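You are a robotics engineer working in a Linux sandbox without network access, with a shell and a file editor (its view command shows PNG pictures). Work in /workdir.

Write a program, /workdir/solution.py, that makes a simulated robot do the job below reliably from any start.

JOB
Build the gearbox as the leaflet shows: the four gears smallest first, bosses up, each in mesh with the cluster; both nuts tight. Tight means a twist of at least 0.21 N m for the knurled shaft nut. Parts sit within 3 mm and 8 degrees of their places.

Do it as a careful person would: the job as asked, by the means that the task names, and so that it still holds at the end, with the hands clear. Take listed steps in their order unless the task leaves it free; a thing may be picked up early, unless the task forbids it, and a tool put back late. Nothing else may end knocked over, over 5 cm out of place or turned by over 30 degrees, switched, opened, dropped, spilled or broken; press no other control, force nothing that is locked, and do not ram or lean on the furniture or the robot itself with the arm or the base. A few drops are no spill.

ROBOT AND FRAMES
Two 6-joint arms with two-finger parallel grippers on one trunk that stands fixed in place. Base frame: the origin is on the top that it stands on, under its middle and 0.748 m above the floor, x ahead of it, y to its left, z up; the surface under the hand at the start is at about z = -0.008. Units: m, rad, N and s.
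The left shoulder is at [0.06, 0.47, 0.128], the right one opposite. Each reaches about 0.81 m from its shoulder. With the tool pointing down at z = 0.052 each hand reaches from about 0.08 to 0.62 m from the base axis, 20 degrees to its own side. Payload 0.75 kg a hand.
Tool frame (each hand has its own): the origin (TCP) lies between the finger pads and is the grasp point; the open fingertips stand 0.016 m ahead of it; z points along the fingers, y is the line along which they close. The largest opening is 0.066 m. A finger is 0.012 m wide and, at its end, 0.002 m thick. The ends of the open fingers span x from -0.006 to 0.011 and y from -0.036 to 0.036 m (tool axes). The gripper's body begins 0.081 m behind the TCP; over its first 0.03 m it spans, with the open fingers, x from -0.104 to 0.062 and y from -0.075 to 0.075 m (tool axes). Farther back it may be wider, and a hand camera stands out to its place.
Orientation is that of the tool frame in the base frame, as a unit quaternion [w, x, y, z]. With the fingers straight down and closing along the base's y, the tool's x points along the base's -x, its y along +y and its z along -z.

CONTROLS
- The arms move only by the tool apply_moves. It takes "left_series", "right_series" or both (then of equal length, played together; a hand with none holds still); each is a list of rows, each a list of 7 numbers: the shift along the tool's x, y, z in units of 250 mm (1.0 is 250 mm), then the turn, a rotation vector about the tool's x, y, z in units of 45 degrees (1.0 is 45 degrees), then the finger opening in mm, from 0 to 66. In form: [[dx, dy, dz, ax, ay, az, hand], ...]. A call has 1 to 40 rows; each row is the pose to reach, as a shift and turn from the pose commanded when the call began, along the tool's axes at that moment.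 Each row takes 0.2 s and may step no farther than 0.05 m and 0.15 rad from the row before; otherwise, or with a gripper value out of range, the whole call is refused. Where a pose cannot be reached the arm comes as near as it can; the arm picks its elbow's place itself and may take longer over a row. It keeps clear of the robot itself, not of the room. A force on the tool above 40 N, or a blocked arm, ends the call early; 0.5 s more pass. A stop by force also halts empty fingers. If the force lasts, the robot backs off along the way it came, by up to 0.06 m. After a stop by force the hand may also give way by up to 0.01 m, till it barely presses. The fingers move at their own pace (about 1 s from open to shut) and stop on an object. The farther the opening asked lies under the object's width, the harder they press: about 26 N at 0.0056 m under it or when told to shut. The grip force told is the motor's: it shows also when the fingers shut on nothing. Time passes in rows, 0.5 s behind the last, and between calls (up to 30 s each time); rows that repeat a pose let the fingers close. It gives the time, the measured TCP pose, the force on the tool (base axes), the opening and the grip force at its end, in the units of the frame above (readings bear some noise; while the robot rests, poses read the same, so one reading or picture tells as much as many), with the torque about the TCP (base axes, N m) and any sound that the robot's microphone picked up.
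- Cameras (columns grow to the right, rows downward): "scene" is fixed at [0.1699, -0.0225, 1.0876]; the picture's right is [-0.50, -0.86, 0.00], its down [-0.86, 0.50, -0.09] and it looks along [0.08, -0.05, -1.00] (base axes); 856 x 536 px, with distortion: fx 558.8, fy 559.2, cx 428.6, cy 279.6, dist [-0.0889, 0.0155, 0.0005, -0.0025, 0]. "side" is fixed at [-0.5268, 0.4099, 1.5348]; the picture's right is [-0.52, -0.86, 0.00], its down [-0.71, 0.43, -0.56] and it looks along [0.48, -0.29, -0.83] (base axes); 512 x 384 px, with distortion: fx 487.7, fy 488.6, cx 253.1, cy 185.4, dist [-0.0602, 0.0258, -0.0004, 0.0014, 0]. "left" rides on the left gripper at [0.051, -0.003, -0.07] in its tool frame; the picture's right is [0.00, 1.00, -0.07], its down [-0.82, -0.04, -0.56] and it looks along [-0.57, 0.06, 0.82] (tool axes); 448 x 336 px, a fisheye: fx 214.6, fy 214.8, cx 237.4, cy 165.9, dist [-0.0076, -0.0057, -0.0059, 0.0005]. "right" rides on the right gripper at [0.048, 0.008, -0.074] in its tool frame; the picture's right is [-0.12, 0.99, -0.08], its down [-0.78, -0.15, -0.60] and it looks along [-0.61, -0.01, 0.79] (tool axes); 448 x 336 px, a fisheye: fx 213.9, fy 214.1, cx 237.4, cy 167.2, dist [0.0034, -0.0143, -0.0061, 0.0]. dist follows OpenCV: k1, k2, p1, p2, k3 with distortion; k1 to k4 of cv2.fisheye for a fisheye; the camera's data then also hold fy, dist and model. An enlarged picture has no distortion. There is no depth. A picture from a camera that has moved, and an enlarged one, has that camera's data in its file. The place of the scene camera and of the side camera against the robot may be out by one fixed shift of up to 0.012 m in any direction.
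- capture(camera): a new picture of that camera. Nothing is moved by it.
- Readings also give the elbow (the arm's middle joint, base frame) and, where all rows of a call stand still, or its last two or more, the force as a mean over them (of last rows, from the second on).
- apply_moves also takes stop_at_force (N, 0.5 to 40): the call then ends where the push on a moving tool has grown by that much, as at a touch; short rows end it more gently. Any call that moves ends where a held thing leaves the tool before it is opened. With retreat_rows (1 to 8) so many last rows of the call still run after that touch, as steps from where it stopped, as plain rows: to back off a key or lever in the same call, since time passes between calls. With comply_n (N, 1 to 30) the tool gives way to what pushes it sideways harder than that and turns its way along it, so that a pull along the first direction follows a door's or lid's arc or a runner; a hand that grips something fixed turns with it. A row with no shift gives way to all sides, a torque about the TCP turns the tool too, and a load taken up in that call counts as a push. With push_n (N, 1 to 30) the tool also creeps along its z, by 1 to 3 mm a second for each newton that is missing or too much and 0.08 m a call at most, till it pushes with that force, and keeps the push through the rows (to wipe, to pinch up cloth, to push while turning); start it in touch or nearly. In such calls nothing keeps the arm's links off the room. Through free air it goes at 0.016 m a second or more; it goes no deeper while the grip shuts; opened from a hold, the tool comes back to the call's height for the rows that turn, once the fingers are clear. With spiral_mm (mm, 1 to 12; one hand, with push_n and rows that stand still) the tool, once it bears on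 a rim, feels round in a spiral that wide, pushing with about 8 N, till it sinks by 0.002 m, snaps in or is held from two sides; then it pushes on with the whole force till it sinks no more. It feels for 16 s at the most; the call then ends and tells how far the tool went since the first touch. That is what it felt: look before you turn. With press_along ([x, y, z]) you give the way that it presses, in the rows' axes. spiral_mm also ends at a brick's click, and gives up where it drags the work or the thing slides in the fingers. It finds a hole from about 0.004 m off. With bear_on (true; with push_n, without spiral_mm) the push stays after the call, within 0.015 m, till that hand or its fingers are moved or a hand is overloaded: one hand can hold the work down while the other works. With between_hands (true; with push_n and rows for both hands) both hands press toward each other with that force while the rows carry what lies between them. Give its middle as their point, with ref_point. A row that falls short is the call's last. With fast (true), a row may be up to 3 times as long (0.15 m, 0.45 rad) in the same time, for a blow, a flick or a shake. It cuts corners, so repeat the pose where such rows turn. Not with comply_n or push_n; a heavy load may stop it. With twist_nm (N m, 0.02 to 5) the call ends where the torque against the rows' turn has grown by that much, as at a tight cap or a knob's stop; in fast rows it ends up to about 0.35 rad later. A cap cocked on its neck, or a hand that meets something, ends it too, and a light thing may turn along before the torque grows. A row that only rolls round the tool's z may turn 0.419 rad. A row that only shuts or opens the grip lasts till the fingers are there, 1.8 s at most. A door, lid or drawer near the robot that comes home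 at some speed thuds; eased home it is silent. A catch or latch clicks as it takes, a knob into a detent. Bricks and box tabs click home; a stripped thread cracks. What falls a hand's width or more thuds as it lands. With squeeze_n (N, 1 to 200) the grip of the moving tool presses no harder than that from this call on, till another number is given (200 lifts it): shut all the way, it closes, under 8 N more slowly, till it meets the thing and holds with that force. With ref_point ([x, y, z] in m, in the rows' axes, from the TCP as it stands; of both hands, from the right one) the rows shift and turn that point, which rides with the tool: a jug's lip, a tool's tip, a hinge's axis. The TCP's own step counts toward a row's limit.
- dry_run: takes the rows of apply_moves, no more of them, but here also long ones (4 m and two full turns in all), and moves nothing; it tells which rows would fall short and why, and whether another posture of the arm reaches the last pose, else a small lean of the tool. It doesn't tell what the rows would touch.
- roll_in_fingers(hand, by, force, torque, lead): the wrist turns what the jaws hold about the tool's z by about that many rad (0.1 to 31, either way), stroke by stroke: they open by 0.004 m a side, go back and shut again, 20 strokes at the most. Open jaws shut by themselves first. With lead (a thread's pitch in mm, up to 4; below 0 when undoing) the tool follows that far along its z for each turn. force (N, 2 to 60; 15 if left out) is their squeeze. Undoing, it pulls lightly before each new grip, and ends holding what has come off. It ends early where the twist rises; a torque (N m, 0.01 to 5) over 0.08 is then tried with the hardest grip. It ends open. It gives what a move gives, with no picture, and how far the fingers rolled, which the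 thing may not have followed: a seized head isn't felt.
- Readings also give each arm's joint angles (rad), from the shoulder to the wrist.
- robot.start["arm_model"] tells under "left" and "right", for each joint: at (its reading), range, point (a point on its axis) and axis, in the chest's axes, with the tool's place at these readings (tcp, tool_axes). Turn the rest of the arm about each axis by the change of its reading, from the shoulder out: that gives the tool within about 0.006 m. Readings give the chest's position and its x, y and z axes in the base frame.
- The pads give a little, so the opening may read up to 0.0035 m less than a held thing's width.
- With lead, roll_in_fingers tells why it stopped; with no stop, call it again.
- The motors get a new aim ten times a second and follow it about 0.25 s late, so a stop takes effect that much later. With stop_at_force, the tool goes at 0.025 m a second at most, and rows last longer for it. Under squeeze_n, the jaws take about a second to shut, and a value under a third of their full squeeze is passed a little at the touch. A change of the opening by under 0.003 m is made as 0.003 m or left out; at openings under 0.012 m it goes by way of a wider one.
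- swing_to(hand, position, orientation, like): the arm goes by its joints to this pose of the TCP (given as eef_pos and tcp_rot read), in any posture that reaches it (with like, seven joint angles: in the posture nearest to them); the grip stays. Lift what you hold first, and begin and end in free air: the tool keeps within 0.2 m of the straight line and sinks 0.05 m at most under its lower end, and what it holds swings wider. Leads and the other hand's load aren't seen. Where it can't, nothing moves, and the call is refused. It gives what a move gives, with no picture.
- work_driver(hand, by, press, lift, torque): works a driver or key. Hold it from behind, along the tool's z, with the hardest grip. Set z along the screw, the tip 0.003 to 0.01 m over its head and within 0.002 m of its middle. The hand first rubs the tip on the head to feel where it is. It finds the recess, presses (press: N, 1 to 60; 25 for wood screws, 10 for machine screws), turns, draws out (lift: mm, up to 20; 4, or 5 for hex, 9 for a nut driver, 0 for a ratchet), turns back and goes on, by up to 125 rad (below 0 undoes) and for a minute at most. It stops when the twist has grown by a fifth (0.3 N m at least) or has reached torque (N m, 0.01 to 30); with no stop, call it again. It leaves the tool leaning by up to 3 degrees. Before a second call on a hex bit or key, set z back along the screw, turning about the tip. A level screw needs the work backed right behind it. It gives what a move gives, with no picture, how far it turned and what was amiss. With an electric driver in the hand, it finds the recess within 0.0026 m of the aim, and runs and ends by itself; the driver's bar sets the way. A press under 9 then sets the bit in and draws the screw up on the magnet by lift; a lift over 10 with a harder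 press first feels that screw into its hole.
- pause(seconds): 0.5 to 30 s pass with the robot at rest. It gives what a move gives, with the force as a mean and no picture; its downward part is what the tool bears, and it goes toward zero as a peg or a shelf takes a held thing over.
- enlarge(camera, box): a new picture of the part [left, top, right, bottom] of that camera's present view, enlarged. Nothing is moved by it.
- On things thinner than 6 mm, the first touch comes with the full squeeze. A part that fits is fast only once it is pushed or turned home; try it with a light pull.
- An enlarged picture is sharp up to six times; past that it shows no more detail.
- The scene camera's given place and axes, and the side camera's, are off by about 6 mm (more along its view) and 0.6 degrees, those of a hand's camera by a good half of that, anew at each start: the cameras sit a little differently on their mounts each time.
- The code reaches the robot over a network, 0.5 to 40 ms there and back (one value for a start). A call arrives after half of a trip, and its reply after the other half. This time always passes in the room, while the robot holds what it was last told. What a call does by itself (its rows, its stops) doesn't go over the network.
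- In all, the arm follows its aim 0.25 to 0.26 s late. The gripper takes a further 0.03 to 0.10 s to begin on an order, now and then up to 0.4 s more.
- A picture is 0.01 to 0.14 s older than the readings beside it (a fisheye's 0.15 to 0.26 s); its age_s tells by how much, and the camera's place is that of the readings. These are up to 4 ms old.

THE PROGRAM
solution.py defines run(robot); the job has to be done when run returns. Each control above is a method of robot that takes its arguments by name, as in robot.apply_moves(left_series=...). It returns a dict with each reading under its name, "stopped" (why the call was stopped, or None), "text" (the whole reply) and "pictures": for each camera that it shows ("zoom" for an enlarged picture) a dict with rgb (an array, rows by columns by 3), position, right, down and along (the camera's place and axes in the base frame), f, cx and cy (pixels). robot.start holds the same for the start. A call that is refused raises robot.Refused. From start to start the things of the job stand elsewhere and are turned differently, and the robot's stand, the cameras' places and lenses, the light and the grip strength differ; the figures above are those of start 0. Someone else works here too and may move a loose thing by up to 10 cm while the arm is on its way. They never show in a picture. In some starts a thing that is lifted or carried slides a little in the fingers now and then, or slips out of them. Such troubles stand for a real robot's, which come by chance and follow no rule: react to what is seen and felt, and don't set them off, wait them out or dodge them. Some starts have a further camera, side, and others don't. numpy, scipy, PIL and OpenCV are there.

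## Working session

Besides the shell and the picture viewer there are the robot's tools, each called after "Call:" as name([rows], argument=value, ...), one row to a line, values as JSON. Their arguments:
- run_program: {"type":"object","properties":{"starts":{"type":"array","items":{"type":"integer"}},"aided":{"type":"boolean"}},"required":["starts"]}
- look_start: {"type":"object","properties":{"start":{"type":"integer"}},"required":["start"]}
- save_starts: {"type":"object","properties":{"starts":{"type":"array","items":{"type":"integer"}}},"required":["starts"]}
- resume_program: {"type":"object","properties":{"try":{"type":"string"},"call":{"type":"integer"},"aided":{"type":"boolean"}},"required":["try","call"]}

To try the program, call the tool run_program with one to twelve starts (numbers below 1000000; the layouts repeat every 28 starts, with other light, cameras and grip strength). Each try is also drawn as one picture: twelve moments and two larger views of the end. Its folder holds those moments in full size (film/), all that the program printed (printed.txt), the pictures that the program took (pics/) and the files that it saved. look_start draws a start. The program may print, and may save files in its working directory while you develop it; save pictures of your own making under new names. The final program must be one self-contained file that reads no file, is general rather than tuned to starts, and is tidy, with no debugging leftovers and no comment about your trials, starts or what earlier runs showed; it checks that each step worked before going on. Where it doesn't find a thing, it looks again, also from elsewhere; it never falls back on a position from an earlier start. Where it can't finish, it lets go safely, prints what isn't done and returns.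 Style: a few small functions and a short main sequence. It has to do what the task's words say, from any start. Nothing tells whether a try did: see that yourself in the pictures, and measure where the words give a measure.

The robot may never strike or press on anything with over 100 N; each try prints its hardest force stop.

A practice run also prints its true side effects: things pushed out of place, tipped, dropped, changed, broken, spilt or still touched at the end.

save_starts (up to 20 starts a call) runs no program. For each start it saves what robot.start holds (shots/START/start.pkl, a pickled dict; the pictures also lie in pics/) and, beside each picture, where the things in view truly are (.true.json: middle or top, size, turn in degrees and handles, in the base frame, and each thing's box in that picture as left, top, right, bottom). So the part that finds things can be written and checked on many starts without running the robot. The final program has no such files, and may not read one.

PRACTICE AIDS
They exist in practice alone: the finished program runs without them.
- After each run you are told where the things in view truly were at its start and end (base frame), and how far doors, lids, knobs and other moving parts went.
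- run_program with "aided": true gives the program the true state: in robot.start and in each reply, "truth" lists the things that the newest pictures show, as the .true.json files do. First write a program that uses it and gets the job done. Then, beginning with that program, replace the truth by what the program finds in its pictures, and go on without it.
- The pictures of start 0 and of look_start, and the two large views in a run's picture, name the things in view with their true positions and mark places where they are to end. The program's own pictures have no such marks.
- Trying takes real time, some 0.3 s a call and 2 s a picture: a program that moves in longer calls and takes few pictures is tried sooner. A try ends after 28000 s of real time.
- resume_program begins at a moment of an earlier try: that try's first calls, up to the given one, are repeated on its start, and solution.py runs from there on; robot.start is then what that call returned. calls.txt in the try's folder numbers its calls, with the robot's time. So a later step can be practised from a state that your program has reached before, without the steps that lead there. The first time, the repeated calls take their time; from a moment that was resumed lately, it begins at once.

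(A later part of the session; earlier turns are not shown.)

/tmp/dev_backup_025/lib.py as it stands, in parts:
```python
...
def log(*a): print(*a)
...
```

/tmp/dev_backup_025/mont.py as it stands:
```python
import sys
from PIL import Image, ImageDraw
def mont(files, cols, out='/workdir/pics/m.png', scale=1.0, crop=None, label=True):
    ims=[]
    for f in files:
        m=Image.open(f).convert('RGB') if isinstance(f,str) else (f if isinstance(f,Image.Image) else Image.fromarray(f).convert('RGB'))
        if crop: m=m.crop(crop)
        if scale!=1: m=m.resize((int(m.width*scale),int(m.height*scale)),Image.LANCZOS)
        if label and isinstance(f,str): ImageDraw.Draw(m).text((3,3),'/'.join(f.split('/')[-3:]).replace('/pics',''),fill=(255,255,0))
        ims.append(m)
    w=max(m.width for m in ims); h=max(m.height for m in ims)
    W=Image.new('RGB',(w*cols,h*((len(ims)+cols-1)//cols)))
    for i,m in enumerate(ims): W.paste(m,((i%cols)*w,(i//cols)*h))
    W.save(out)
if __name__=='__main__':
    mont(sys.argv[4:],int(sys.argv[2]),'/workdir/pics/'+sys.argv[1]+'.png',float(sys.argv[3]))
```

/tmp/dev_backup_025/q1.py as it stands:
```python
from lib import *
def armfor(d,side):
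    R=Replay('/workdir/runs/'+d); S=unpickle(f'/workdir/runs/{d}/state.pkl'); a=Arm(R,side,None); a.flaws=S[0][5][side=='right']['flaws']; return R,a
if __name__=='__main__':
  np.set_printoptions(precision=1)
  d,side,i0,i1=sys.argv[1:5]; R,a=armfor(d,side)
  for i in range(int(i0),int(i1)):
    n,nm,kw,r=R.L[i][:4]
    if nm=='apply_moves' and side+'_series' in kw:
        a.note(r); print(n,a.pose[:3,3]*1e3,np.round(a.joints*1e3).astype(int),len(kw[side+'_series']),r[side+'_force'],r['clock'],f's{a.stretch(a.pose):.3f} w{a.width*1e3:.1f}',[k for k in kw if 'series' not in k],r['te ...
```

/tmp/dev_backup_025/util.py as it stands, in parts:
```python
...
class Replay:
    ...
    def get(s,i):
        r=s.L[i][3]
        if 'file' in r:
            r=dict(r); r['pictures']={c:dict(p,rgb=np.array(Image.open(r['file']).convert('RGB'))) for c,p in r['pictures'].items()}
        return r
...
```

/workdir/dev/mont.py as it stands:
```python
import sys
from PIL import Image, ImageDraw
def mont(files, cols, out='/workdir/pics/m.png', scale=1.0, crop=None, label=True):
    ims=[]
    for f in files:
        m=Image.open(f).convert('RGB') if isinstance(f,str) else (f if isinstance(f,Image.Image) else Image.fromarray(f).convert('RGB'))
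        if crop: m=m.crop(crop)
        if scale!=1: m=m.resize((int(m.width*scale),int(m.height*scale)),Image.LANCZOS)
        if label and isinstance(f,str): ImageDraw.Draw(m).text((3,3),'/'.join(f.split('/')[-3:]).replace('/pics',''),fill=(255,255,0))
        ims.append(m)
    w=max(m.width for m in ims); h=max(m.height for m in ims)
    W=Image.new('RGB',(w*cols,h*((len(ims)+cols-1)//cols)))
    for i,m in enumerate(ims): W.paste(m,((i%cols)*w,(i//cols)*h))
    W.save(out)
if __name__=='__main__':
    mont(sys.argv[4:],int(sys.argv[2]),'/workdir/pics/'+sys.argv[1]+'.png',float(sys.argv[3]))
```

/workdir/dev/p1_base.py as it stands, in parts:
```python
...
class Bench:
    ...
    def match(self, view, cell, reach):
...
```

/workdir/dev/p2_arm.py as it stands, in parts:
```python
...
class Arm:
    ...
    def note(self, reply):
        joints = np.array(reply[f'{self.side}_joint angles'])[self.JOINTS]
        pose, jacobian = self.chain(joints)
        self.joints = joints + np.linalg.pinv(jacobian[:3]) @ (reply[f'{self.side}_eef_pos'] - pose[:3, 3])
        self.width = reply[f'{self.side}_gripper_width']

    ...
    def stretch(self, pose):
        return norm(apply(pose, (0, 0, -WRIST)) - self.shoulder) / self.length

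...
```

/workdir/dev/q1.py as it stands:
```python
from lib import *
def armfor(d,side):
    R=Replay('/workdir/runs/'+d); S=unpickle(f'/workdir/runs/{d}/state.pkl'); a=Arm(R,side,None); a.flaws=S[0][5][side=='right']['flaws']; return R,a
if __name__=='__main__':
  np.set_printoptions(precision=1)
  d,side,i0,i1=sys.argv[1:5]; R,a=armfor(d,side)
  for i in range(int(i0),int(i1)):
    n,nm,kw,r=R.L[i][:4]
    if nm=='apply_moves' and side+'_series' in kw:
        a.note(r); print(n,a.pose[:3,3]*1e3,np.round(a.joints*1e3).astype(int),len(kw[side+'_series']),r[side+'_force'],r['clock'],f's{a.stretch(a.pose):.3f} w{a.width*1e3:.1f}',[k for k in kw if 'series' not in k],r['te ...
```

View /workdir/runs/033_start55/film.png

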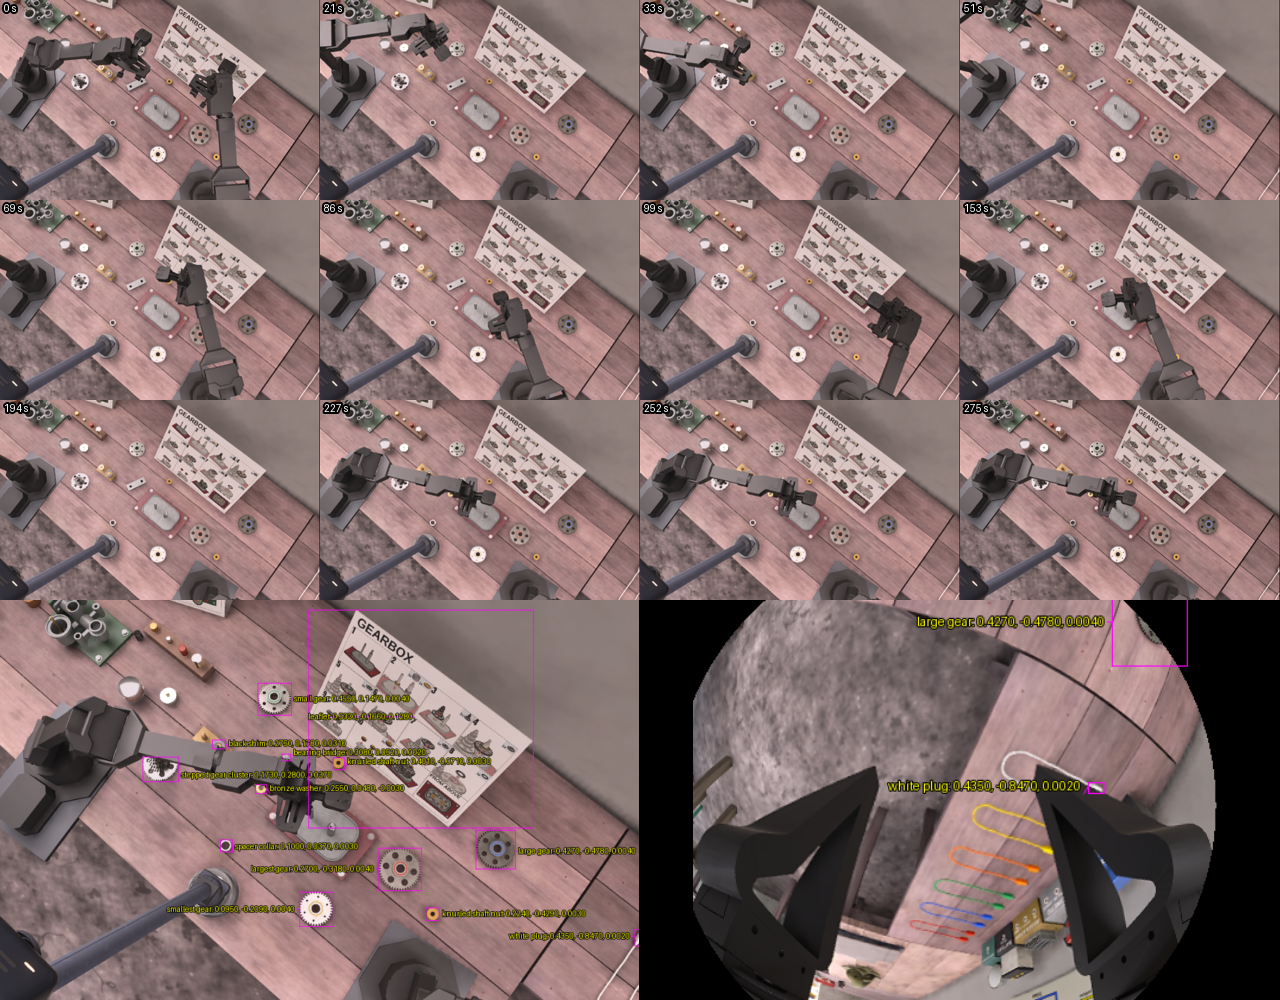

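```bash
cd /workdir/dev && cat lib.py | head -40; cat > q23.py <<'E'
# threading statistics against stretch
from lib import *
from q1 import armfor
import re,glob,os
rows=[]
for d in sorted(sum((glob.glob(f'/workdir/runs/{p}_start*') for p in sys.argv[1:]),[])):
    d=os.path.basename(d)
    try: lines=open(f'/workdir/runs/{d}/log.txt').read().split('\n'); A={s:armfor(d,s) for s in('left','right')}
    except Exception as e: continue
    cur=None
    for l in lines:
        m=re.match(r'\[ *(\d+)\] plan (.*?) (\d+) \((\d+) (\d+)\) (\w+) \[(.*?)\] (.*)',l)
        if m:
            cur=dict(d=d,name=m[2],side=m[6],v=np.array(m[7].split(),float),cost=m[5],c=0,des=0,sb=[],n=None,off=0) if m[8]=='None' else None
            continue
        if '=====' in l: cur=None
        if cur is None: continue
        n=int(l[1:l.index(']')]) if l else 0
        if '  held ' in l and cur['n'] is None:
            R,a=A[cur['side']]; a.note(R.L[n-1][3]); cur['n']=n; cur['s']=a.stretch(a.pose); cur['roll']=a.rolled; rows.append(cur)
        if cur['n']:
            if 'caught' in l: cur['c']+=1
            if 'descend' in l: cur['des']+=1
            if 'SETBACK' in l: cur['sb'].append(l[l.index('SETBACK')+8:][:28])
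            if ' sink ' in l and not cur['off']: cur['off']=norm(np.array(l[l.rindex('[')+1:l.rindex(']')].split(),float)[:2])
for r in sorted(rows,key=lambda r:(r['name'].split()[-1],r['s'])):
    if r['name'].split()[-1] in os.environ.get('P','washer collar').split(): print(r['d'],r['name'],r['side'],f"s{r['s']:.3f} tilt {r['v'][0]:.0f} roll {r['roll']:.1f} cost {r['cost']} des {r['des']} off {r['off']:.1f} catches {r['c']}",r['sb'][:3])
E
python q23.py 023 024 025 033
```

```text
import pickle, sys, time
from util import *
import os
for _f in ('p1_base.py','p2_arm.py','p3_sight.py','p4_plan.py','p5_job.py'):
    if os.path.exists('/workdir/dev/'+_f): exec(compile(open('/workdir/dev/'+_f).read(),_f,'exec'))
np.set_printoptions(precision=2, suppress=True, linewidth=200)
def oldview(d):
    v=View.__new__(View); v.colour=np.exp(d['colour'])-12; v.focal=np.ones(2)*d['focal']; v.centre=d['centre']; v.pose=d['pose']; v.lens=None; return v
def loadv(s):
    V,SP,z=pickle.load(open(f'views_{s}.pkl','rb')); return [(t,oldview(d)) for t,d in V],z
def overlay(v,pts,size=440,margin=12,col=(0,255,0)):
    p=v.project(pts.reshape(-1,3)); c=(p.min(0)+p.max(0))/2; h=min((p.max(0)-p.min(0)).max()/2+margin,max(v.size)*.6); k=size/2/h
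    im=cv2.warpAffine(v.colour,np.array([[k,0,size/2-k*c[0]],[0,k,size/2-k*c[1]]]),(size,size),flags=cv2.INTER_CUBIC).clip(0,255).astype(np.uint8)
    for q in ((p-c)*k+size/2): cv2.circle(im,tuple((q*16).astype(int).tolist()),14,col,-1,cv2.LINE_AA,4)
    return im
SH={'bronze washer':WASHER,'black shim':SHIM,'spacer collar':COLLAR,'knurled shaft nut':NUT,'stepped gear cluster':CLUSTER,'bearing bridge':BRIDGE,'smallest gear':gear(37),'small gear':gear(41),'large gear':gear(45),'largest gear':gear(48)}
def log(*a): print(*a)
def bench_from(d,z=None,tiles=None):
    R=Replay('/workdir/runs/'+d); B=Bench(R); B.z=-.008 if z is None else z; B.photograph(); return R,B
def showmap(B,K=None):
    im=np.clip(np.exp(B.colour)-12,0,255).astype(np.uint8).copy()
    if K is not None:
        for m,c in ((K.to_clutter,(0,255,255)),(K.to_tall,(255,0,255))):
            for q in cv2.findContours(np.uint8(m<=0),cv2.RETR_LIST,cv2.CHAIN_APPROX_NONE)[0]: cv2.polylines(im,[q*K.CELL],True,c)
        for p in K.parts:
            if p.pose is not None:
                q=((meet_level(B.view.pose[:3,3],p.pose[:3,3]+UP*min(p.shape.height,14)*K.unit-B.view.pose[:3,3],B.z)[:2]-B.LOW)*1e3).astype(int)[::-1].tolist()
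                cv2.circle(im,q,int(p.shape.radius+6),(0,255,0),2); cv2.putText(im,p.name,(q[0]+20,q[1]-15),0,.6,(255,255,0),2)
    return im
def unpickle(f):
    L=[]; f=open(f,'rb')
    while True:
        try: L.append(pickle.load(f))
        except Exception: return L
def shots(d,name):
    """(call, view, checkpoint) of the overlay pictures of that name."""
    R=Replay('/workdir/runs/'+d); S=unpickle(f'/workdir/runs/{d}/state.pkl')
    for n,nm,pose in unpickle(f'/workdir/runs/{d}/views.pkl'):
        if nm==name:
            v=View(next(iter(R.get(n)['pictures'].values()))); v.pose=pose
025_start103 spacer collar right s0.555 tilt 20 roll 0.1 cost 11 des 4 off 0.3 catches 0 []
023_start47 spacer collar right s0.559 tilt 20 roll 0.1 cost 8 des 1 off 0.7 catches 0 []
025_start51 spacer collar right s0.621 tilt 20 roll 0.0 cost 10 des 5 off 1.5 catches 2 []
023_start40 spacer collar right s0.669 tilt 0 roll 0.1 cost 7 des 2 off 0.6 catches 0 []
025_start42 spacer collar right s0.669 tilt 10 roll 0.1 cost 7 des 3 off 0.4 catches 0 []
024_start42 spacer collar right s0.671 tilt 10 roll 0.1 cost 7 des 2 off 1.5 catches 0 []
024_start91 spacer collar right s0.679 tilt 20 roll 0.0 cost 11 des 1 off 0.4 catches 0 []
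023_start35 spacer collar right s0.683 tilt 20 roll 0.0 cost 8 des 3 off 0.6 catches 0 []
024_start41 spacer collar right s0.698 tilt 10 roll 0.0 cost 7 des 1 off 1.0 catches 0 []
023_start57 spacer collar right s0.722 tilt 0 roll -0.0 cost 3 des 1 off 0.5 catches 0 []
023_start36 spacer collar right s0.728 tilt 10 roll -0.0 cost 4 des 1 off 1.4 catches 0 []
024_start85 spacer collar right s0.729 tilt 0 roll -0.0 cost 5 des 1 off 1.0 catches 0 []
033_start76 spacer collar right s0.739 tilt 10 roll -0.0 cost 7 des 3 off 0.7 catches 0 []
025_start48 spacer collar right s0.740 tilt 10 roll -0.0 cost 7 des 2 off 1.2 catches 0 []
023_start52 spacer collar right s0.756 tilt 10 roll 0.0 cost 4 des 4 off 0.7 catches 0 []
023_start34 spacer collar right s0.795 tilt 20 roll 0.0 cost 8 des 7 off 1.1 catches 0 []
023_start50 spacer collar right s0.797 tilt 10 roll -0.0 cost 4 des 1 off 1.0 catches 0 []
025_start44 spacer collar right s0.807 tilt 0 roll -0.0 cost 9 des 1 off 0.6 catches 0 []
023_start43 spacer collar right s0.822 tilt 0 roll -0.0 cost 6 des 3 off 0.9 catches 0 []
033_start31 spacer collar right s0.826 tilt 0 roll 0.0 cost 6 des 1 off 0.5 catches 0 []
025_start45 spacer collar right s0.828 tilt 0 roll 0.0 cost 7 des 2 off 2.1 catches 0 []
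023_start37 spacer collar right s0.840 tilt 0 roll 0.0 cost 7 des 4 off 1.0 catches 0 []
025_start39 spacer collar right s0.840 tilt 0 roll -0.0 cost 10 des 1 off 0.3 catches 0 []
033_start67 spacer collar right s0.842 tilt 0 roll -0.0 cost 10 des 6 off 0.7 catches 0 []
033_start54 spacer collar right s0.844 tilt 10 roll 0.0 cost 7 des 1 off 0.3 catches 0 []
033_start53 spacer collar right s0.860 tilt 0 roll 0.0 cost 4 des 3 off 0.4 catches 0 []
025_start46 spacer collar right s0.862 tilt 0 roll -0.0 cost 4 des 1 off 1.0 catches 0 []
023_start49 spacer collar right s0.862 tilt 10 roll -0.0 cost 4 des 4 off 0.6 catches 0 []
024_start38 spacer collar right s0.887 tilt 0 roll -0.0 cost 7 des 3 off 0.2 catches 0 []
023_start33 spacer collar right s0.887 tilt 0 roll 0.0 cost 7 des 2 off 0.7 catches 0 []
024_start61 spacer collar right s0.889 tilt 0 roll 0.0 cost 10 des 3 off 0.6 catches 0 []
033_start32 spacer collar left s0.953 tilt 10 roll -1.8 cost 15 des 1 off 1.2 catches 14 ['it catches on its shaft [arr', 'it is not on its shaft [arra', 'it is nowhere to be seen [ar']
023_start50 bronze washer left s0.735 tilt 20 roll -0.0 cost 8 des 5 off 1.4 catches 0 []
023_start34 bronze washer left s0.775 tilt 10 roll 0.0 cost 4 des 2 off 1.0 catches 0 []
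033_start32 bronze washer left s0.804 tilt 10 roll 0.0 cost 7 des 2 off 2.0 catches 0 []
024_start42 bronze washer right s0.808 tilt 10 roll 2.2 cost 11 des 1 off 0.5 catches 0 []
023_start49 bronze washer left s0.837 tilt 10 roll -0.0 cost 4 des 4 off 1.5 catches 15 ['it catches on its shaft [arr']
023_start37 bronze washer left s0.857 tilt 0 roll 0.0 cost 7 des 1 off 1.4 catches 0 []
024_start39 bronze washer left s0.875 tilt 0 roll -0.0 cost 10 des 1 off 2.2 catches 4 ['it is not on its shaft [arra']
025_start39 bronze washer left s0.877 tilt 0 roll -0.0 cost 10 des 2 off 0.8 catches 0 []
033_start67 bronze washer left s0.877 tilt 0 roll -0.1 cost 10 des 3 off 0.7 catches 0 []
033_start54 bronze washer left s0.879 tilt 10 roll 0.0 cost 7 des 1 off 1.6 catches 0 []
024_start39 bronze washer left s0.879 tilt 0 roll -0.0 cost 10 des 1 off 1.0 catches 0 ['it is off its seat, and too ', 'it is off its seat, and too ', 'it is off its seat, and too ']
024_start61 bronze washer left s0.880 tilt 10 roll -0.0 cost 7 des 1 off 2.3 catches 0 []
025_start45 bronze washer left s0.896 tilt 10 roll -0.0 cost 7 des 7 off 1.2 catches 0 []
024_start38 bronze washer left s0.900 tilt 0 roll -0.0 cost 7 des 3 off 1.2 catches 0 []
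023_start35 bronze washer left s0.903 tilt 10 roll 0.0 cost 4 des 1 off 0.7 catches 0 []
024_start91 bronze washer left s0.908 tilt 10 roll 0.0 cost 7 des 3 off 0.8 catches 0 []
033_start76 bronze washer left s0.919 tilt 20 roll -0.0 cost 11 des 6 off 1.3 catches 0 []
025_start48 bronze washer left s0.920 tilt 20 roll -0.0 cost 11 des 5 off 0.6 catches 0 []
025_start42 bronze washer left s0.921 tilt 30 roll 0.0 cost 14 des 1 off 0.9 catches 0 []
024_start42 bronze washer left s0.922 tilt 30 roll 0.0 cost 14 des 1 off 0.0 catches 0 ['stopped in row 5 (left hand)', 'stopped in row 5 (left hand)']
033_start31 bronze washer left s0.925 tilt 10 roll 0.0 cost 7 des 1 off 0.5 catches 0 []
033_start53 bronze washer left s0.929 tilt 0 roll -0.0 cost 5 des 2 off 0.7 catches 0 []
023_start52 bronze washer left s0.933 tilt 10 roll -0.1 cost 4 des 3 off 1.6 catches 0 []
025_start44 bronze washer left s0.933 tilt 10 roll 0.1 cost 8 des 1 off 1.2 catches 0 []
033_start55 bronze washer left s0.937 tilt 20 roll -0.0 cost 12 des 1 off 2.4 catches 1 ['stopped in row 4 (left hand)', 'stopped in row 4 (left hand)', 'stopped in row 3 (left hand)']
023_start33 bronze washer left s0.938 tilt 0 roll -0.0 cost 7 des 3 off 0.6 catches 0 []
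025_start103 bronze washer left s0.938 tilt 30 roll 0.0 cost 17 des 5 off 1.5 catches 0 []
024_start85 bronze washer left s0.939 tilt 30 roll -0.0 cost 16 des 2 off 1.0 catches 0 []
023_start47 bronze washer left s0.940 tilt 30 roll 0.0 cost 11 des 3 off 0.8 catches 0 []
024_start103 bronze washer left s0.942 tilt 30 roll 0.0 cost 17 des 2 off 0.8 catches 0 []
023_start57 bronze washer left s0.942 tilt 30 roll -0.0 cost 11 des 5 off 2.7 catches 0 []
033_start79 bronze washer left s0.944 tilt 20 roll 0.0 cost 14 des 6 off 0.0 catches 0 ['the hand does not get there ']
023_start36 bronze washer left s0.947 tilt 10 roll 0.1 cost 4 des 1 off 1.5 catches 0 []
025_start51 bronze washer left s0.948 tilt 20 roll 0.0 cost 13 des 1 off 0.6 catches 0 []
025_start46 bronze washer left s0.949 tilt 0 roll 0.1 cost 7 des 1 off 0.9 catches 1 []
033_start79 bronze washer left s0.950 tilt 20 roll 0.0 cost 14 des 2 off 0.0 catches 0 ['the hand does not get there ']
033_start79 bronze washer left s0.951 tilt 20 roll -0.0 cost 14 des 3 off 0.5 catches 0 ['stopped in row 3 (left hand)', 'stopped in row 4 (left hand)', 'stopped in row 3 (left hand)']
024_start41 bronze washer left s0.960 tilt 20 roll 0.0 cost 15 des 3 off 1.0 catches 1 []
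023_start43 bronze washer left s0.964 tilt 10 roll 0.0 cost 7 des 1 off 0.4 catches 0 []
023_start40 bronze washer left s0.976 tilt 20 roll 0.0 cost 15 des 1 off 1.2 catches 0 []
```

```bash
cd /workdir/dev && P="gear cluster bridge nut shim" python q23.py 023 024 025 033 > o1.txt; python - <<'E'
import re,collections,numpy as np
T=collections.defaultdict(list)
for l in open('o1.txt'):
    m=re.match(r'(\S+) (.*) (left|right) s(\S+) tilt (\S+) roll (\S+) cost (\S+) des (\d+) off (\S+) catches (\d+) (.*)',l)
    s=float(m[4]); T[m[2].split()[-1], int(np.digitize(s,[.85,.92,.95]))].append((int(m[8]),float(m[9]),int(m[10]),m[11]!='[]'))
    if m[11]!='[]' or int(m[10])>6: print(l.strip()[:200])
for k in sorted(T): print(k,len(T[k]),np.mean(T[k],0).round(2))
E
```

```text
033_start67 bridge right s0.881 tilt 0 roll -0.2 cost 0 des 2 off 1.3 catches 13 ['it catches on its shaft [arr']
023_start34 bridge right s0.947 tilt 0 roll -0.4 cost 1 des 11 off 1.1 catches 10 []
023_start49 bridge right s0.955 tilt 0 roll -0.4 cost 1 des 2 off 1.3 catches 10 []
023_start40 gear cluster right s0.716 tilt 20 roll -0.6 cost 8 des 2 off 7.9 catches 14 ['it catches on its shaft [arr']
025_start42 gear cluster right s0.811 tilt 10 roll -0.2 cost 4 des 1 off 5.4 catches 12 []
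023_start50 gear cluster left s0.915 tilt 0 roll -0.0 cost 0 des 5 off 1.7 catches 14 ['it catches on its shaft [arr']
033_start76 gear cluster left s0.920 tilt 30 roll -0.0 cost 10 des 2 off 2.5 catches 14 ['it catches on its shaft [arr']
023_start52 small gear right s0.817 tilt 0 roll 0.1 cost 0 des 1 off 0.4 catches 9 []
023_start43 large gear right s0.828 tilt 0 roll -0.0 cost 0 des 4 off 1.4 catches 11 ['it catches on its shaft [arr']
023_start43 small gear right s0.830 tilt 0 roll -0.0 cost 0 des 1 off 0.1 catches 9 []
023_start37 large gear right s0.838 tilt 0 roll 0.0 cost 0 des 6 off 0.9 catches 14 ['it catches on its shaft [arr']
023_start50 large gear right s0.860 tilt 0 roll -0.0 cost 0 des 5 off 1.5 catches 2 ['it catches on its shaft [arr']
033_start53 small gear right s0.863 tilt 0 roll -0.0 cost 0 des 1 off 0.8 catches 11 []
024_start38 large gear right s0.894 tilt 0 roll -0.0 cost 0 des 4 off 1.4 catches 10 []
023_start49 large gear right s0.922 tilt 0 roll -0.0 cost 0 des 8 off 0.6 catches 15 ['it catches on its shaft [arr']
023_start37 largest gear left s0.952 tilt 0 roll 0.0 cost 0 des 2 off 0.8 catches 15 ['it catches on its shaft [arr']
023_start33 large gear left s0.967 tilt 10 roll 0.2 cost 15 des 2 off 1.9 catches 10 []
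023_start34 second nut left s0.838 tilt 0 roll 0.0 cost 0 des 2 off 0.7 catches 0 ['a pose is out of reach [arra', 'a pose is out of reach [arra', 'a pose is out of reach [arra']
023_start37 second nut left s0.862 tilt 0 roll 0.0 cost 0 des 2 off 0.8 catches 0 ['a pose is out of reach [arra', 'a pose is out of reach [arra', 'a pose is out of reach [arra']
023_start49 second nut left s0.898 tilt 0 roll -0.0 cost 0 des 1 off 1.8 catches 0 ['it is not on its shaft [arra']
023_start49 second nut left s0.901 tilt 0 roll -0.0 cost 0 des 2 off 0.5 catches 0 ['a pose is out of reach [arra', 'a pose is out of reach [arra', 'a pose is out of reach [arra']
033_start53 second nut right s0.931 tilt 0 roll -0.0 cost 1 des 5 off 0.8 catches 0 ['it catches on its shaft [arr']
023_start50 second nut right s0.935 tilt 0 roll -0.0 cost 0 des 6 off 1.0 catches 0 ['a pose is out of reach [arra', 'a pose is out of reach [arra', 'a pose is out of reach [arra']
025_start42 black shim right s0.543 tilt 30 roll 0.1 cost 10 des 6 off 2.4 catches 12 []
('bridge', 0) 7 [3.   0.86 0.71 0.  ]
('bridge', 1) 6 [1.83 1.   3.33 0.17]
('bridge', 2) 8 [3.25 0.76 1.62 0.  ]
('bridge', 3) 5 [1.4  0.82 3.   0.  ]
('cluster', 0) 6 [2.83 3.53 5.17 0.17]
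('cluster', 1) 7 [3.14 1.04 3.14 0.14]
('cluster', 2) 12 [1.83 0.94 2.25 0.08]
('cluster', 3) 7 [2.86 0.83 1.29 0.  ]
('gear', 0) 77 [2.51 0.81 1.75 0.03]
('gear', 1) 25 [2.88 0.97 1.96 0.04]
('gear', 2) 4 [4.5  1.12 4.25 0.25]
('gear', 3) 11 [1.91 0.81 4.36 0.09]
('nut', 0) 20 [2.   0.85 0.   0.05]
('nut', 1) 19 [2.21 0.73 0.16 0.16]
('nut', 2) 8 [3.25 0.65 0.   0.25]
('nut', 3) 2 [1.5  0.45 0.   0.  ]
('shim', 0) 10 [2.2  1.32 1.2  0.  ]
('shim', 2) 8 [2.12 1.15 0.   0.  ]
('shim', 3) 9 [3.22 0.84 0.   0.  ]
```

```bash
cd /workdir && python dev/mont.py m 3 0.6 runs/033_start32/ov/0321_held.jpg runs/033_start32/ov/0362_seat.jpg runs/033_start32/ov/0360_plate.jpg runs/033_start55/ov/0328_held.jpg runs/033_start55/ov/0330_plate.jpg runs/033_start79/ov/0379_held.jpg; cd dev; python q1.py 033_start32 left 318 360 | cut -c1-220
```

```text
318 [201.5 167.1  48.6] [1074   13 2205  171  778 -684] 5 [1.2, 0.1, -11.1] 239.5 s0.540 w24.8 [] 
319 [242.  -19.3 157.3] [1270  659  820 -122 1707 1838] 30 [1.5, -4.8, 6.9] 246.1 s0.953 w24.8 [] 
324 [245.7 -18.2 141. ] [1263  667  862 -122 1669 1854] 3 [0.9, -5.1, 5.4] 249.6 s0.946 w24.8 [] 
325 [246.1 -19.5 124.6] [1264  665  919 -124 1607 1866] 4 [9.4, -28.0, 3.9] 250.9 s0.937 w24.8 [] 
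326 [246.4 -20.2 112.4] [1264  662  965 -124 1555 1873] 5 [6.5, -21.2, 6.3] 252.4 s0.928 w24.8 [] 
327 [246.3 -20.6 111.1] [1266  651  989 -127 1529 1874] 5 [-0.5, -0.3, 20.9] 254.0 s0.924 w25.0 [] 
328 [244.9 -20.2 111. ] [1265  656  979 -120 1543 1871] 17 [3.2, -7.6, -0.2] 257.9 s0.926 w24.8 [] 
329 [245.1 -20.6 110.3] [1267  651  992 -124 1528 1873] 5 [-0.9, -3.2, 20.9] 259.4 s0.923 w25.0 [] 
330 [245.2 -20.6 110.4] [1267  663  970 -126 1550 1874] 23 [6.9, -19.7, 6.5] 264.6 s0.927 w24.8 [] 
331 [245.3 -20.5 110.2] [1267  654  987 -124 1533 1873] 5 [-4.3, 6.1, 21.8] 266.1 s0.924 w25.0 [] 
332 [244.1 -19.5 109.7] [1267  661  976 -122 1551 1873] 31 [7.2, -21.6, 7.1] 272.9 s0.926 w24.8 [] 
333 [243.4 -19.4 103.1] [1269  659 1002 -124 1525 1876] 5 [-2.2, -2.3, 18.8] 274.4 s0.921 w25.0 [] 
334 [244.5 -20.1 102. ] [1266  661 1000 -120 1520 1874] 17 [-2.9, 9.9, 3.1] 278.3 s0.922 w24.5 [] 
335 [244.5 -20.1  95.3] [1267  663 1019 -122 1499 1878] 5 [-1.4, -3.3, 18.5] 279.8 s0.918 w23.5 [] 
336 [244.5 -19.8  95.2] [1267  674 1002 -122 1518 1878] 23 [-9.9, 27.6, 0.6] 285.0 s0.921 w23.5 [] 
337 [244.3 -19.6  92.7] [1268  670 1017 -124 1503 1883] 5 [-1.2, -5.4, 24.3] 286.5 s0.918 w23.5 [] 
338 [244.2 -19.5  92.8] [1266  667 1021 -120 1499 1881] 31 [-10.4, 26.2, -0.4] 293.3 s0.918 w23.5 [] 
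339 [244.4 -19.5  92.4] [1268  658 1039 -126 1480 1885] 5 [-6.1, 11.9, 18.5] 294.8 s0.914 w23.5 [] 
340 [244.3 -19.4  92.7] [1267  675 1008 -122 1513 1880] 17 [3.7, -12.5, 5.4] 298.7 s0.920 w23.5 [] 
341 [244.5 -19.5  92.4] [1267  661 1034 -124 1485 1887] 5 [-2.2, -4.5, 25.8] 300.3 s0.915 w23.5 [] 
342 [244.4 -19.4  92.7] [1267  674 1010 -124 1512 1881] 23 [6.1, -20.9, 6.3] 305.4 s0.920 w23.5 [] 
343 [244.4 -19.5  92.3] [1268  660 1037 -126 1482 1890] 5 [-2.3, -3.7, 25.6] 306.9 s0.914 w23.5 [] 
344 [244.5 -19.3  92.7] [1266  667 1021 -120 1499 1878] 30 [6.1, -17.3, 7.8] 313.5 s0.918 w23.5 [] 
345 [244.6 -19.4  92.3] [1268  660 1035 -126 1484 1883] 5 [-0.6, -4.8, 25.9] 315.0 s0.915 w23.5 [] 
346 [244.5 -19.3  92.6] [1266  670 1017 -122 1504 1880] 16 [-8.8, 29.9, -1.0] 318.7 s0.918 w23.5 [] 
347 [244.6 -19.4  92.3] [1268  660 1036 -126 1483 1888] 5 [-1.0, -3.7, 27.0] 320.3 s0.915 w23.5 [] 
348 [244.5 -19.3  92.6] [1266  665 1025 -120 1496 1880] 22 [-8.5, 25.3, 2.0] 325.2 s0.917 w23.5 [] 
349 [244.6 -19.4  92.3] [1267  657 1042 -124 1477 1887] 5 [-4.1, 6.2, 21.9] 326.7 s0.913 w23.5 [] 
350 [244.6 -19.3  92.6] [1267  665 1026 -124 1494 1881] 30 [-7.0, 16.2, 7.8] 333.3 s0.917 w23.5 [] 
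351 [244.7 -19.3  92.3] [1268  657 1042 -127 1477 1887] 5 [0.1, -5.0, 26.0] 334.8 s0.913 w23.5 [] 
352 [244.7 -19.2  92.6] [1267  671 1015 -124 1507 1880] 16 [-3.5, 6.4, 0.1] 338.5 s0.919 w23.5 [] 
353 [244.8 -19.3  92.3] [1267  660 1035 -124 1484 1885] 5 [-0.8, -5.1, 26.8] 340.1 s0.915 w23.5 [] 
354 [244.7 -19.2  92.7] [1266  667 1022 -122 1499 1880] 23 [7.2, -20.0, 7.4] 345.2 s0.918 w23.5 [] 
355 [244.7 -19.2  92.6] [1266  667 1022 -122 1499 1881] 2 [5.9, -19.6, 6.4] 346.1 s0.918 w23.5 ['squeeze_n'] 
356 [244.5 -20.1  92.6] [1266  667 1021 -120 1496 1881] 2 [1.2, -4.2, -2.0] 347.2 s0.918 w35.5 ['squeeze_n'] 
357 [244.9 -20.5 155.7] [1267  665  815 -124 1701 1850] 4 [-7.4, 25.3, -8.7] 348.5 s0.954 w35.5 [] 
358 [202. -24. 164.] [1346  652  810 -119 1754 1913] 7 [5.1, -16.2, 0.2] 350.5 s0.954 w65.5 [] 
```

View /workdir/pics/m.png

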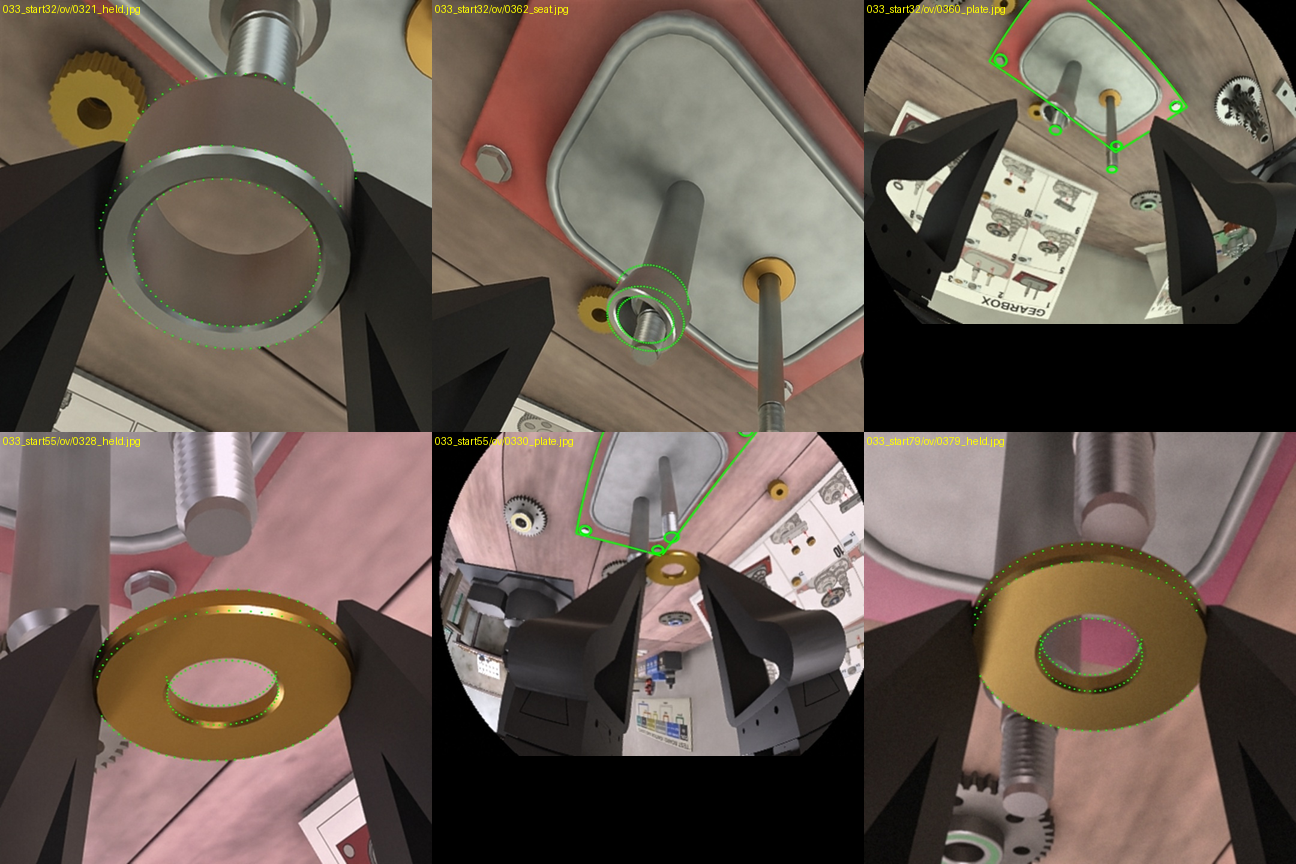

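```bash
cd /workdir/dev && cat q11.py; python q11.py 033 5 | cut -c1-900
```

```text
import re,sys,glob
# one line per threading
for f in sorted(glob.glob('/workdir/runs/'+sys.argv[1]+'*/log.txt')):
    o=None; name=''
    for l in open(f):
        n=l[1:l.index(']')].strip(); t=l[l.index(']')+1:].strip(); nums=lambda s:[float(x) for x in re.findall(r'-?\d+\.\d*',s)]
        if t.startswith('plan'): name=re.sub(r' \d+ \(.*\)','',t[5:t.index('[')])+'t%d'%nums(t[t.index('['):])[0]
        if t.startswith('held'): o=[f"{f.split('start')[1].split('/')[0]}@{n} {name} {t[5:]}"]; c=0; dn=0
        if t.startswith('at grip') and o is not None: o.append('REGRIP')
        if o is None: continue
        if t.startswith('descend'): dn+=1
        if t.startswith('sink') and 'caught' in t: c+=1; o.append('%.0f'%nums(t)[2])
        if t.startswith('SETBACK'): o.append('SB:'+t[8:25])
        if t.startswith('seat'): o.append('seat%.1f'%nums(t)[3])
        if t.startswith(('=====','END','plan')):
            if c>=int(sys.argv[2]): print(re.sub(' +',' ',' '.join(o)),'d%d'%dn)
            o=None
31@314 small gear right t0 0.73 w -0.9 [-0.1 0.3 2.9] 6 6 6 6 6 seat0.6 d1
32@321 spacer collar left t10 0.54 w -1.3 [-0.9 1.1 -0.8] 86 85 85 78 70 67 67 67 67 67 67 67 67 67 SB:it catches on its seat80.4 SB:it is not on its SB:it is nowhere to SB:it is not where i SB:it is not where i SB:it is not where i SB:it is not where i SB:it is nowhere to  d1
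53@392 small gear right t0 0.63 w -0.7 [-0.6 0.2 1.6] 6 6 6 6 6 6 6 6 6 6 6 seat0.4 d1
67@734 large gear right t0 0.72 w -0.6 [-0.8 0.7 -2.6] 6 6 6 6 6 seat1.7 d1
67@829 bridge right t0 0.62 w -0.6 [-0.6 0.3 -2. -0.4 -0.4] 8 8 8 7 7 7 6 6 6 6 6 6 5 SB:it catches on its seat0.8 d2
76@411 gear cluster left t30 0.52 w -1.1 [ 0.6 0.6 0.2 -0.3 -0.7] 107 107 107 106 106 106 106 106 106 105 105 105 105 105 SB:it catches on its d2
```

```bash
cd /workdir/runs && grep -H "SETBACK\|hub" 033_start{67,76,53,54,31}/log.txt | cut -c1-150
```

```text
033_start67/log.txt:[449]   hub 0.07 0.01
033_start67/log.txt:[487] SETBACK it is not where it was seen [array([173.7, 241.9,  86.4])]
033_start67/log.txt:[863] SETBACK it catches on its shaft [array([203. , -11.3, 120.7])]
033_start67/log.txt:[875]   hub 0.02 0.05
033_start67/log.txt:[982]   hub 0.04 0.07
033_start76/log.txt:[340] SETBACK it is not where it was seen [array([ 142.2, -107.8,   60.4])]
033_start76/log.txt:[442] SETBACK it catches on its shaft [array([285.3, -62.7, 216.8])]
033_start76/log.txt:[862]   hub 0.00 0.05
033_start76/log.txt:[877]   hub 0.01 0.02
033_start76/log.txt:[975]   hub 0.01 0.02
033_start53/log.txt:[599]   hub 0.03 0.04
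033_start53/log.txt:[726]   hub 0.02 0.04
033_start53/log.txt:[774] SETBACK it catches on its shaft [array([267.6,   1.1, 132.1])]
033_start53/log.txt:[783]   hub 0.04 0.03
033_start54/log.txt:[424] SETBACK it is not between the fingers [array([ 200.8, -387.9,   27.7])]
033_start54/log.txt:[627]   hub 0.02 0.08
033_start54/log.txt:[644]   hub 0.03 0.03
033_start54/log.txt:[738]   hub 0.03 0.06
033_start54/log.txt:[752]   hub 0.01 0.04
033_start31/log.txt:[251] SETBACK it is not between the fingers [array([ 204. , -339.1,   23.2])]
033_start31/log.txt:[490]   hub 0.03 0.04
033_start31/log.txt:[577]   hub 0.02 0.03
```

```bash
cd /workdir/dev && ./L 033_start76 398 480 130; ./L 033_start53 755 800 130;  ./L 033_start67 825 870 130; ./L 033_start53 392 425 130
```

```text
[399]   seat 0.43 [ 0.3 -0.2 -1.1] 
[399] ===== gear cluster 352.0
[399] plan gear cluster 21 (10 10) left [ 30.    0.  -54.8 -66.9] None
[403]   inspect 0.56 [0.5 1.6] 
[405]    descend 0 [-1.2 -0.5 -1.5]
[406]    descend 0 [-0.3  0.2 -0.1]
[406]   at grip [-0.3  0.2 -0.1]
[411]   held 0.52 w -1.1 [ 0.6  0.6  0.2 -0.3 -0.7] 
[413]   plate [ 0.2 -0.3  0.2] 
[414]    descend 0 [ 0.1 -0.3 -0.8]
[415]   sink 95 [ -0.5  -2.5 106.6] caught
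[416]   hop [ -0.7  -2.1 106.7]
[417]   sink 89 [  1.5  -7.4 106.8] caught
[418]   hop [  0.3  -1.9 107. ]
[419]   sink 89 [  2.5  -8.  106.9] caught
[420]   hop [ -0.4  -2.6 106.6]
[421]   sink 89 [  2.   -8.1 106.4] caught
[422]   hop [ -0.   -2.7 106.8]
[423]   sink 89 [  2.3  -7.5 106.5] caught
[424]   hop [ -1.5  -1.9 106.2]
[425]   sink 88 [  0.8  -7.2 106.2] caught
[426]   hop [ -0.6  -2.8 106.2]
[427]   sink 88 [  1.3  -6.8 106.2] caught
[428]   hop [ -0.9  -1.1 106.4]
[429]   sink 88 [  1.4  -6.8 106.2] caught
[430]   hop [ -0.6  -2.6 106.3]
[431]   sink 88 [  1.7  -7.1 105.8] caught
[432]   hop [ -0.8  -1.9 105.1]
[433]   sink 87 [  1.5  -7.3 105.2] caught
[434]   hop [ -0.3  -1.6 105.6]
[435]   sink 88 [  2.1  -6.8 105.4] caught
[436]   hop [ -0.6  -1.5 105.3]
[437]   sink 87 [  1.3  -5.7 105.2] caught
[438]   hop [ -0.5  -2.  104.6]
[439]   sink 87 [  1.4  -6.1 104.8] caught
[440]   hop [ -0.4   0.6 105.4]
[441]   sink 87 [  2.4  -5.4 105.1] caught
[442]   hop [ -1.   -2.5 105.1]
[442] SETBACK it catches on its shaft [array([285.3, -62.7, 216.8])]
[445]    descend 0 [-0.5  0.4  0.8]
[448] plan gear cluster 21 (10 10) left [ 30.    0.  -69.4 -66.9] None
[451]   inspect 0.58 [-2.2  4.6] 
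[453]    descend 0 [ 0.6  2.  -0.3]
[455]    descend 1 [-0.7 -2.   0.3]
[457]    descend 2 [ 0.2 -0.5  1.3]
[458]    descend 0 [ 0.8 -0.4  0.6]
[458]   at grip [ 0.8 -0.4  0.6]
[463]   held 0.54 w -1.1 [ 2.5  0.2 -0.9 -0.1 -0.4] 
[465]   plate [ 0.2 -0.1  0.1] 
[466]    descend 0 [-0.6 -0.7  0.3]
[468]    descend 1 [-0.1 -0.2  1. ]
[469]   sink 94 [ 0.4 -0.3 92.2] 
[470]   sink 74 [ 1.7 -3.1 89.7] caught
[471]   hop [ 1.4 -1.7 89.7]
[472]   sink 72 [ 3.6 -6.6 89.7] caught
[473]   hop [ 1.   0.6 82.6]
[474]   sink 65 [ 0.9 -0.1 65.1] 
[475]   sink 47 [ 1.1 -0.2 46. ] 
[476]   sink 28 [ 1.3 -0.9 28.5] 
[477]   sink 10 [ 1.1 -0.9 11.6] 
[478]   sink -3 [ 1.4 -1.4 -0.9] 
[755]   sink 5 [-0.7  0.  11.7] 
[756]   hop [-0.4  0.  12. ]
[757]   sink 5 [-0.4 -0.3 11.7] 
[758]   hop [-0.3  0.5 11.4]
[759]   sink 5 [-0.4  0.6 11.4] 
[760]   hop [-0.6 -0.8 11.4]
[761]   sink 5 [-0.4 -0.1 11.3] 
[762]   hop [-0.8 -0.5 11.4]
[763]   sink 5 [-0.8 -0.4 11.4] 
[764]   hop [-0.5 -0.4 11.4]
[765]   sink 5 [-0.3  0.1 11.1] 
[766]   hop [-0.6 -0.2 11.5]
[767]   sink 5 [-0.6 -0.2 11.2] 
[768]   hop [-0.7 -0.6 11.6]
[769]   sink 5 [-0.7 -0.5 11.2] 
[770]   hop [-0.4 -0.6 11.5]
[771]   sink 5 [-0.5 -0.7 11.2] 
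[772]   hop [-0.6 -0.2 11.2]
[773]   sink 5 [-0.5 -0.  11.2] 
[774]   hop [-0.6 -0.4 11.3]
[774] SETBACK it catches on its shaft [array([267.6,   1.1, 132.1])]
[777]    descend 0 [-0.5  0.1  0.6]
[780] plan second nut 1 (0 1) right [ 0.   0.  64.3 66.3] None
[783]   inspect 0.67 [0.8 1.5] 
[783]   rivals ['13.8:0.68', '43:0.23', '39:0.23', '51:0.03', '50:0.23', '47:0.23', '13.5:0.29']
[783]   hub 0.04 0.03
[785]    descend 0 [-0.7 -2.9 -1.2]
[787]    descend 1 [ 0.2 -0.1 -0.6]
[788]    descend 0 [-0.2  0.5 -0.2]
[788]   at grip [-0.2  0.5 -0.2]
[793]   held 0.50 w -2.5 [ 0.5  0.3 -0.3] 
[795]   plate [ 0.5 -0.6 -0.3] 
[796]    descend 0 [ 0.5 -0.9  0.7]
[798]    descend 1 [ 0.8 -0.6 -3.2]
[800]    descend 2 [ 0.2 -0.5  3.3]
[829]   held 0.62 w -0.6 [-0.6  0.3 -2.  -0.4 -0.4] 
[831]   plate [ 0.   0.2 -0.3] 
[832]    descend 0 [ 0.2  1.8 -3.2]
[834]    descend 1 [ 0.5 -0.6 -1.4]
[835]   sink 14 [ 1.1  0.6 14.9] 
[836]   sink -3 [0.8 1.  8. ] caught
[837]   hop [0.5 1.1 7.8]
[838]   sink -3 [0.6 1.2 7.8] caught
[839]   hop [1.1 0.1 7.8]
[840]   sink -3 [1.1 0.4 7.8] caught
[841]   hop [1.2 0.3 7.4]
[842]   sink -3 [1.1 0.5 7.4] caught
[843]   hop [0.8 1.  7.3]
[844]   sink -3 [0.8 1.3 7.3] caught
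[845]   hop [1.1 1.1 6.9]
[846]   sink -3 [0.9 1.4 6.9] caught
[847]   hop [0.7 0.9 6.5]
[848]   sink -3 [0.9 0.9 6.5] caught
[849]   hop [1.  0.9 6.4]
[850]   sink -3 [1.  0.9 6.4] caught
[851]   hop [1.  1.4 6.2]
[852]   sink -3 [1.  1.4 6.2] caught
[853]   hop [1.1 0.6 5.8]
[854]   sink -3 [1.1 0.7 5.9] caught
[855]   hop [1.2 1.  5.8]
[856]   sink -3 [1.2 1.4 6. ] caught
[857]   hop [1.  0.8 5.8]
[858]   sink -3 [0.8 0.9 5.7] caught
[859]   hop [0.4 0.9 5.2]
[860]   sink -3 [0.7 0.6 4.4] 
[861]   hop [1.  1.1 5.4]
[862]   sink -3 [1.  1.1 5.3] caught
[863]   hop [ 0.3  0.5 -1.2]
[863] SETBACK it catches on its shaft [array([203. , -11.3, 120.7])]
[869]   plate [ 0.2 -0.4 -0.2] 
[392]   held 0.63 w -0.7 [-0.6  0.2  1.6] 
[394]   plate [ 0.2 -0.3 -0.5] 
[395]    descend 0 [ 0.5 -0.7  1.2]
[396]   sink 63 [-0.7 -0.4 66.3] 
[397]   sink 48 [ 0.  -0.7 50.4] 
[398]   sink 32 [ 0.1 -0.2 34.4] 
[399]   sink 16 [ 0.3 -0.4 19.7] 
[400]   sink 2 [-0.3 -0.2  6.6] 
[401]   sink -3 [-0.2  0.1  6.1] caught
[402]   hop [-0.2  0.1  6.2]
[403]   sink -3 [-0.1  0.2  6.1] caught
[404]   hop [-0.2  0.2  6.1]
[405]   sink -3 [-0.1  0.3  6. ] caught
[406]   hop [-0.2  0.3  6.2]
[407]   sink -3 [-0.1  0.3  6.1] caught
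[408]   hop [-0.1  0.3  6.1]
[409]   sink -3 [-0.1  0.3  6.1] caught
[410]   hop [-0.2  0.2  6.1]
[411]   sink -3 [-0.1  0.4  6. ] caught
[412]   hop [-0.2  0.3  6.3]
[413]   sink -3 [-0.1  0.4  6.1] caught
[414]   hop [-0.1  0.4  6. ]
[415]   sink -3 [-0.1  0.4  5.9] caught
[416]   hop [-0.1  0.   6.1]
[417]   sink -3 [-0.   0.1  6.1] caught
[418]   hop [-0.2  0.   6.3]
[419]   sink -3 [-0.1  0.   6.1] caught
[420]   hop [-0.1 -0.1  6.2]
[421]   sink -3 [-0.1 -0.   6.1] caught
[422]   hop [-0.2 -0.   1.3]
```

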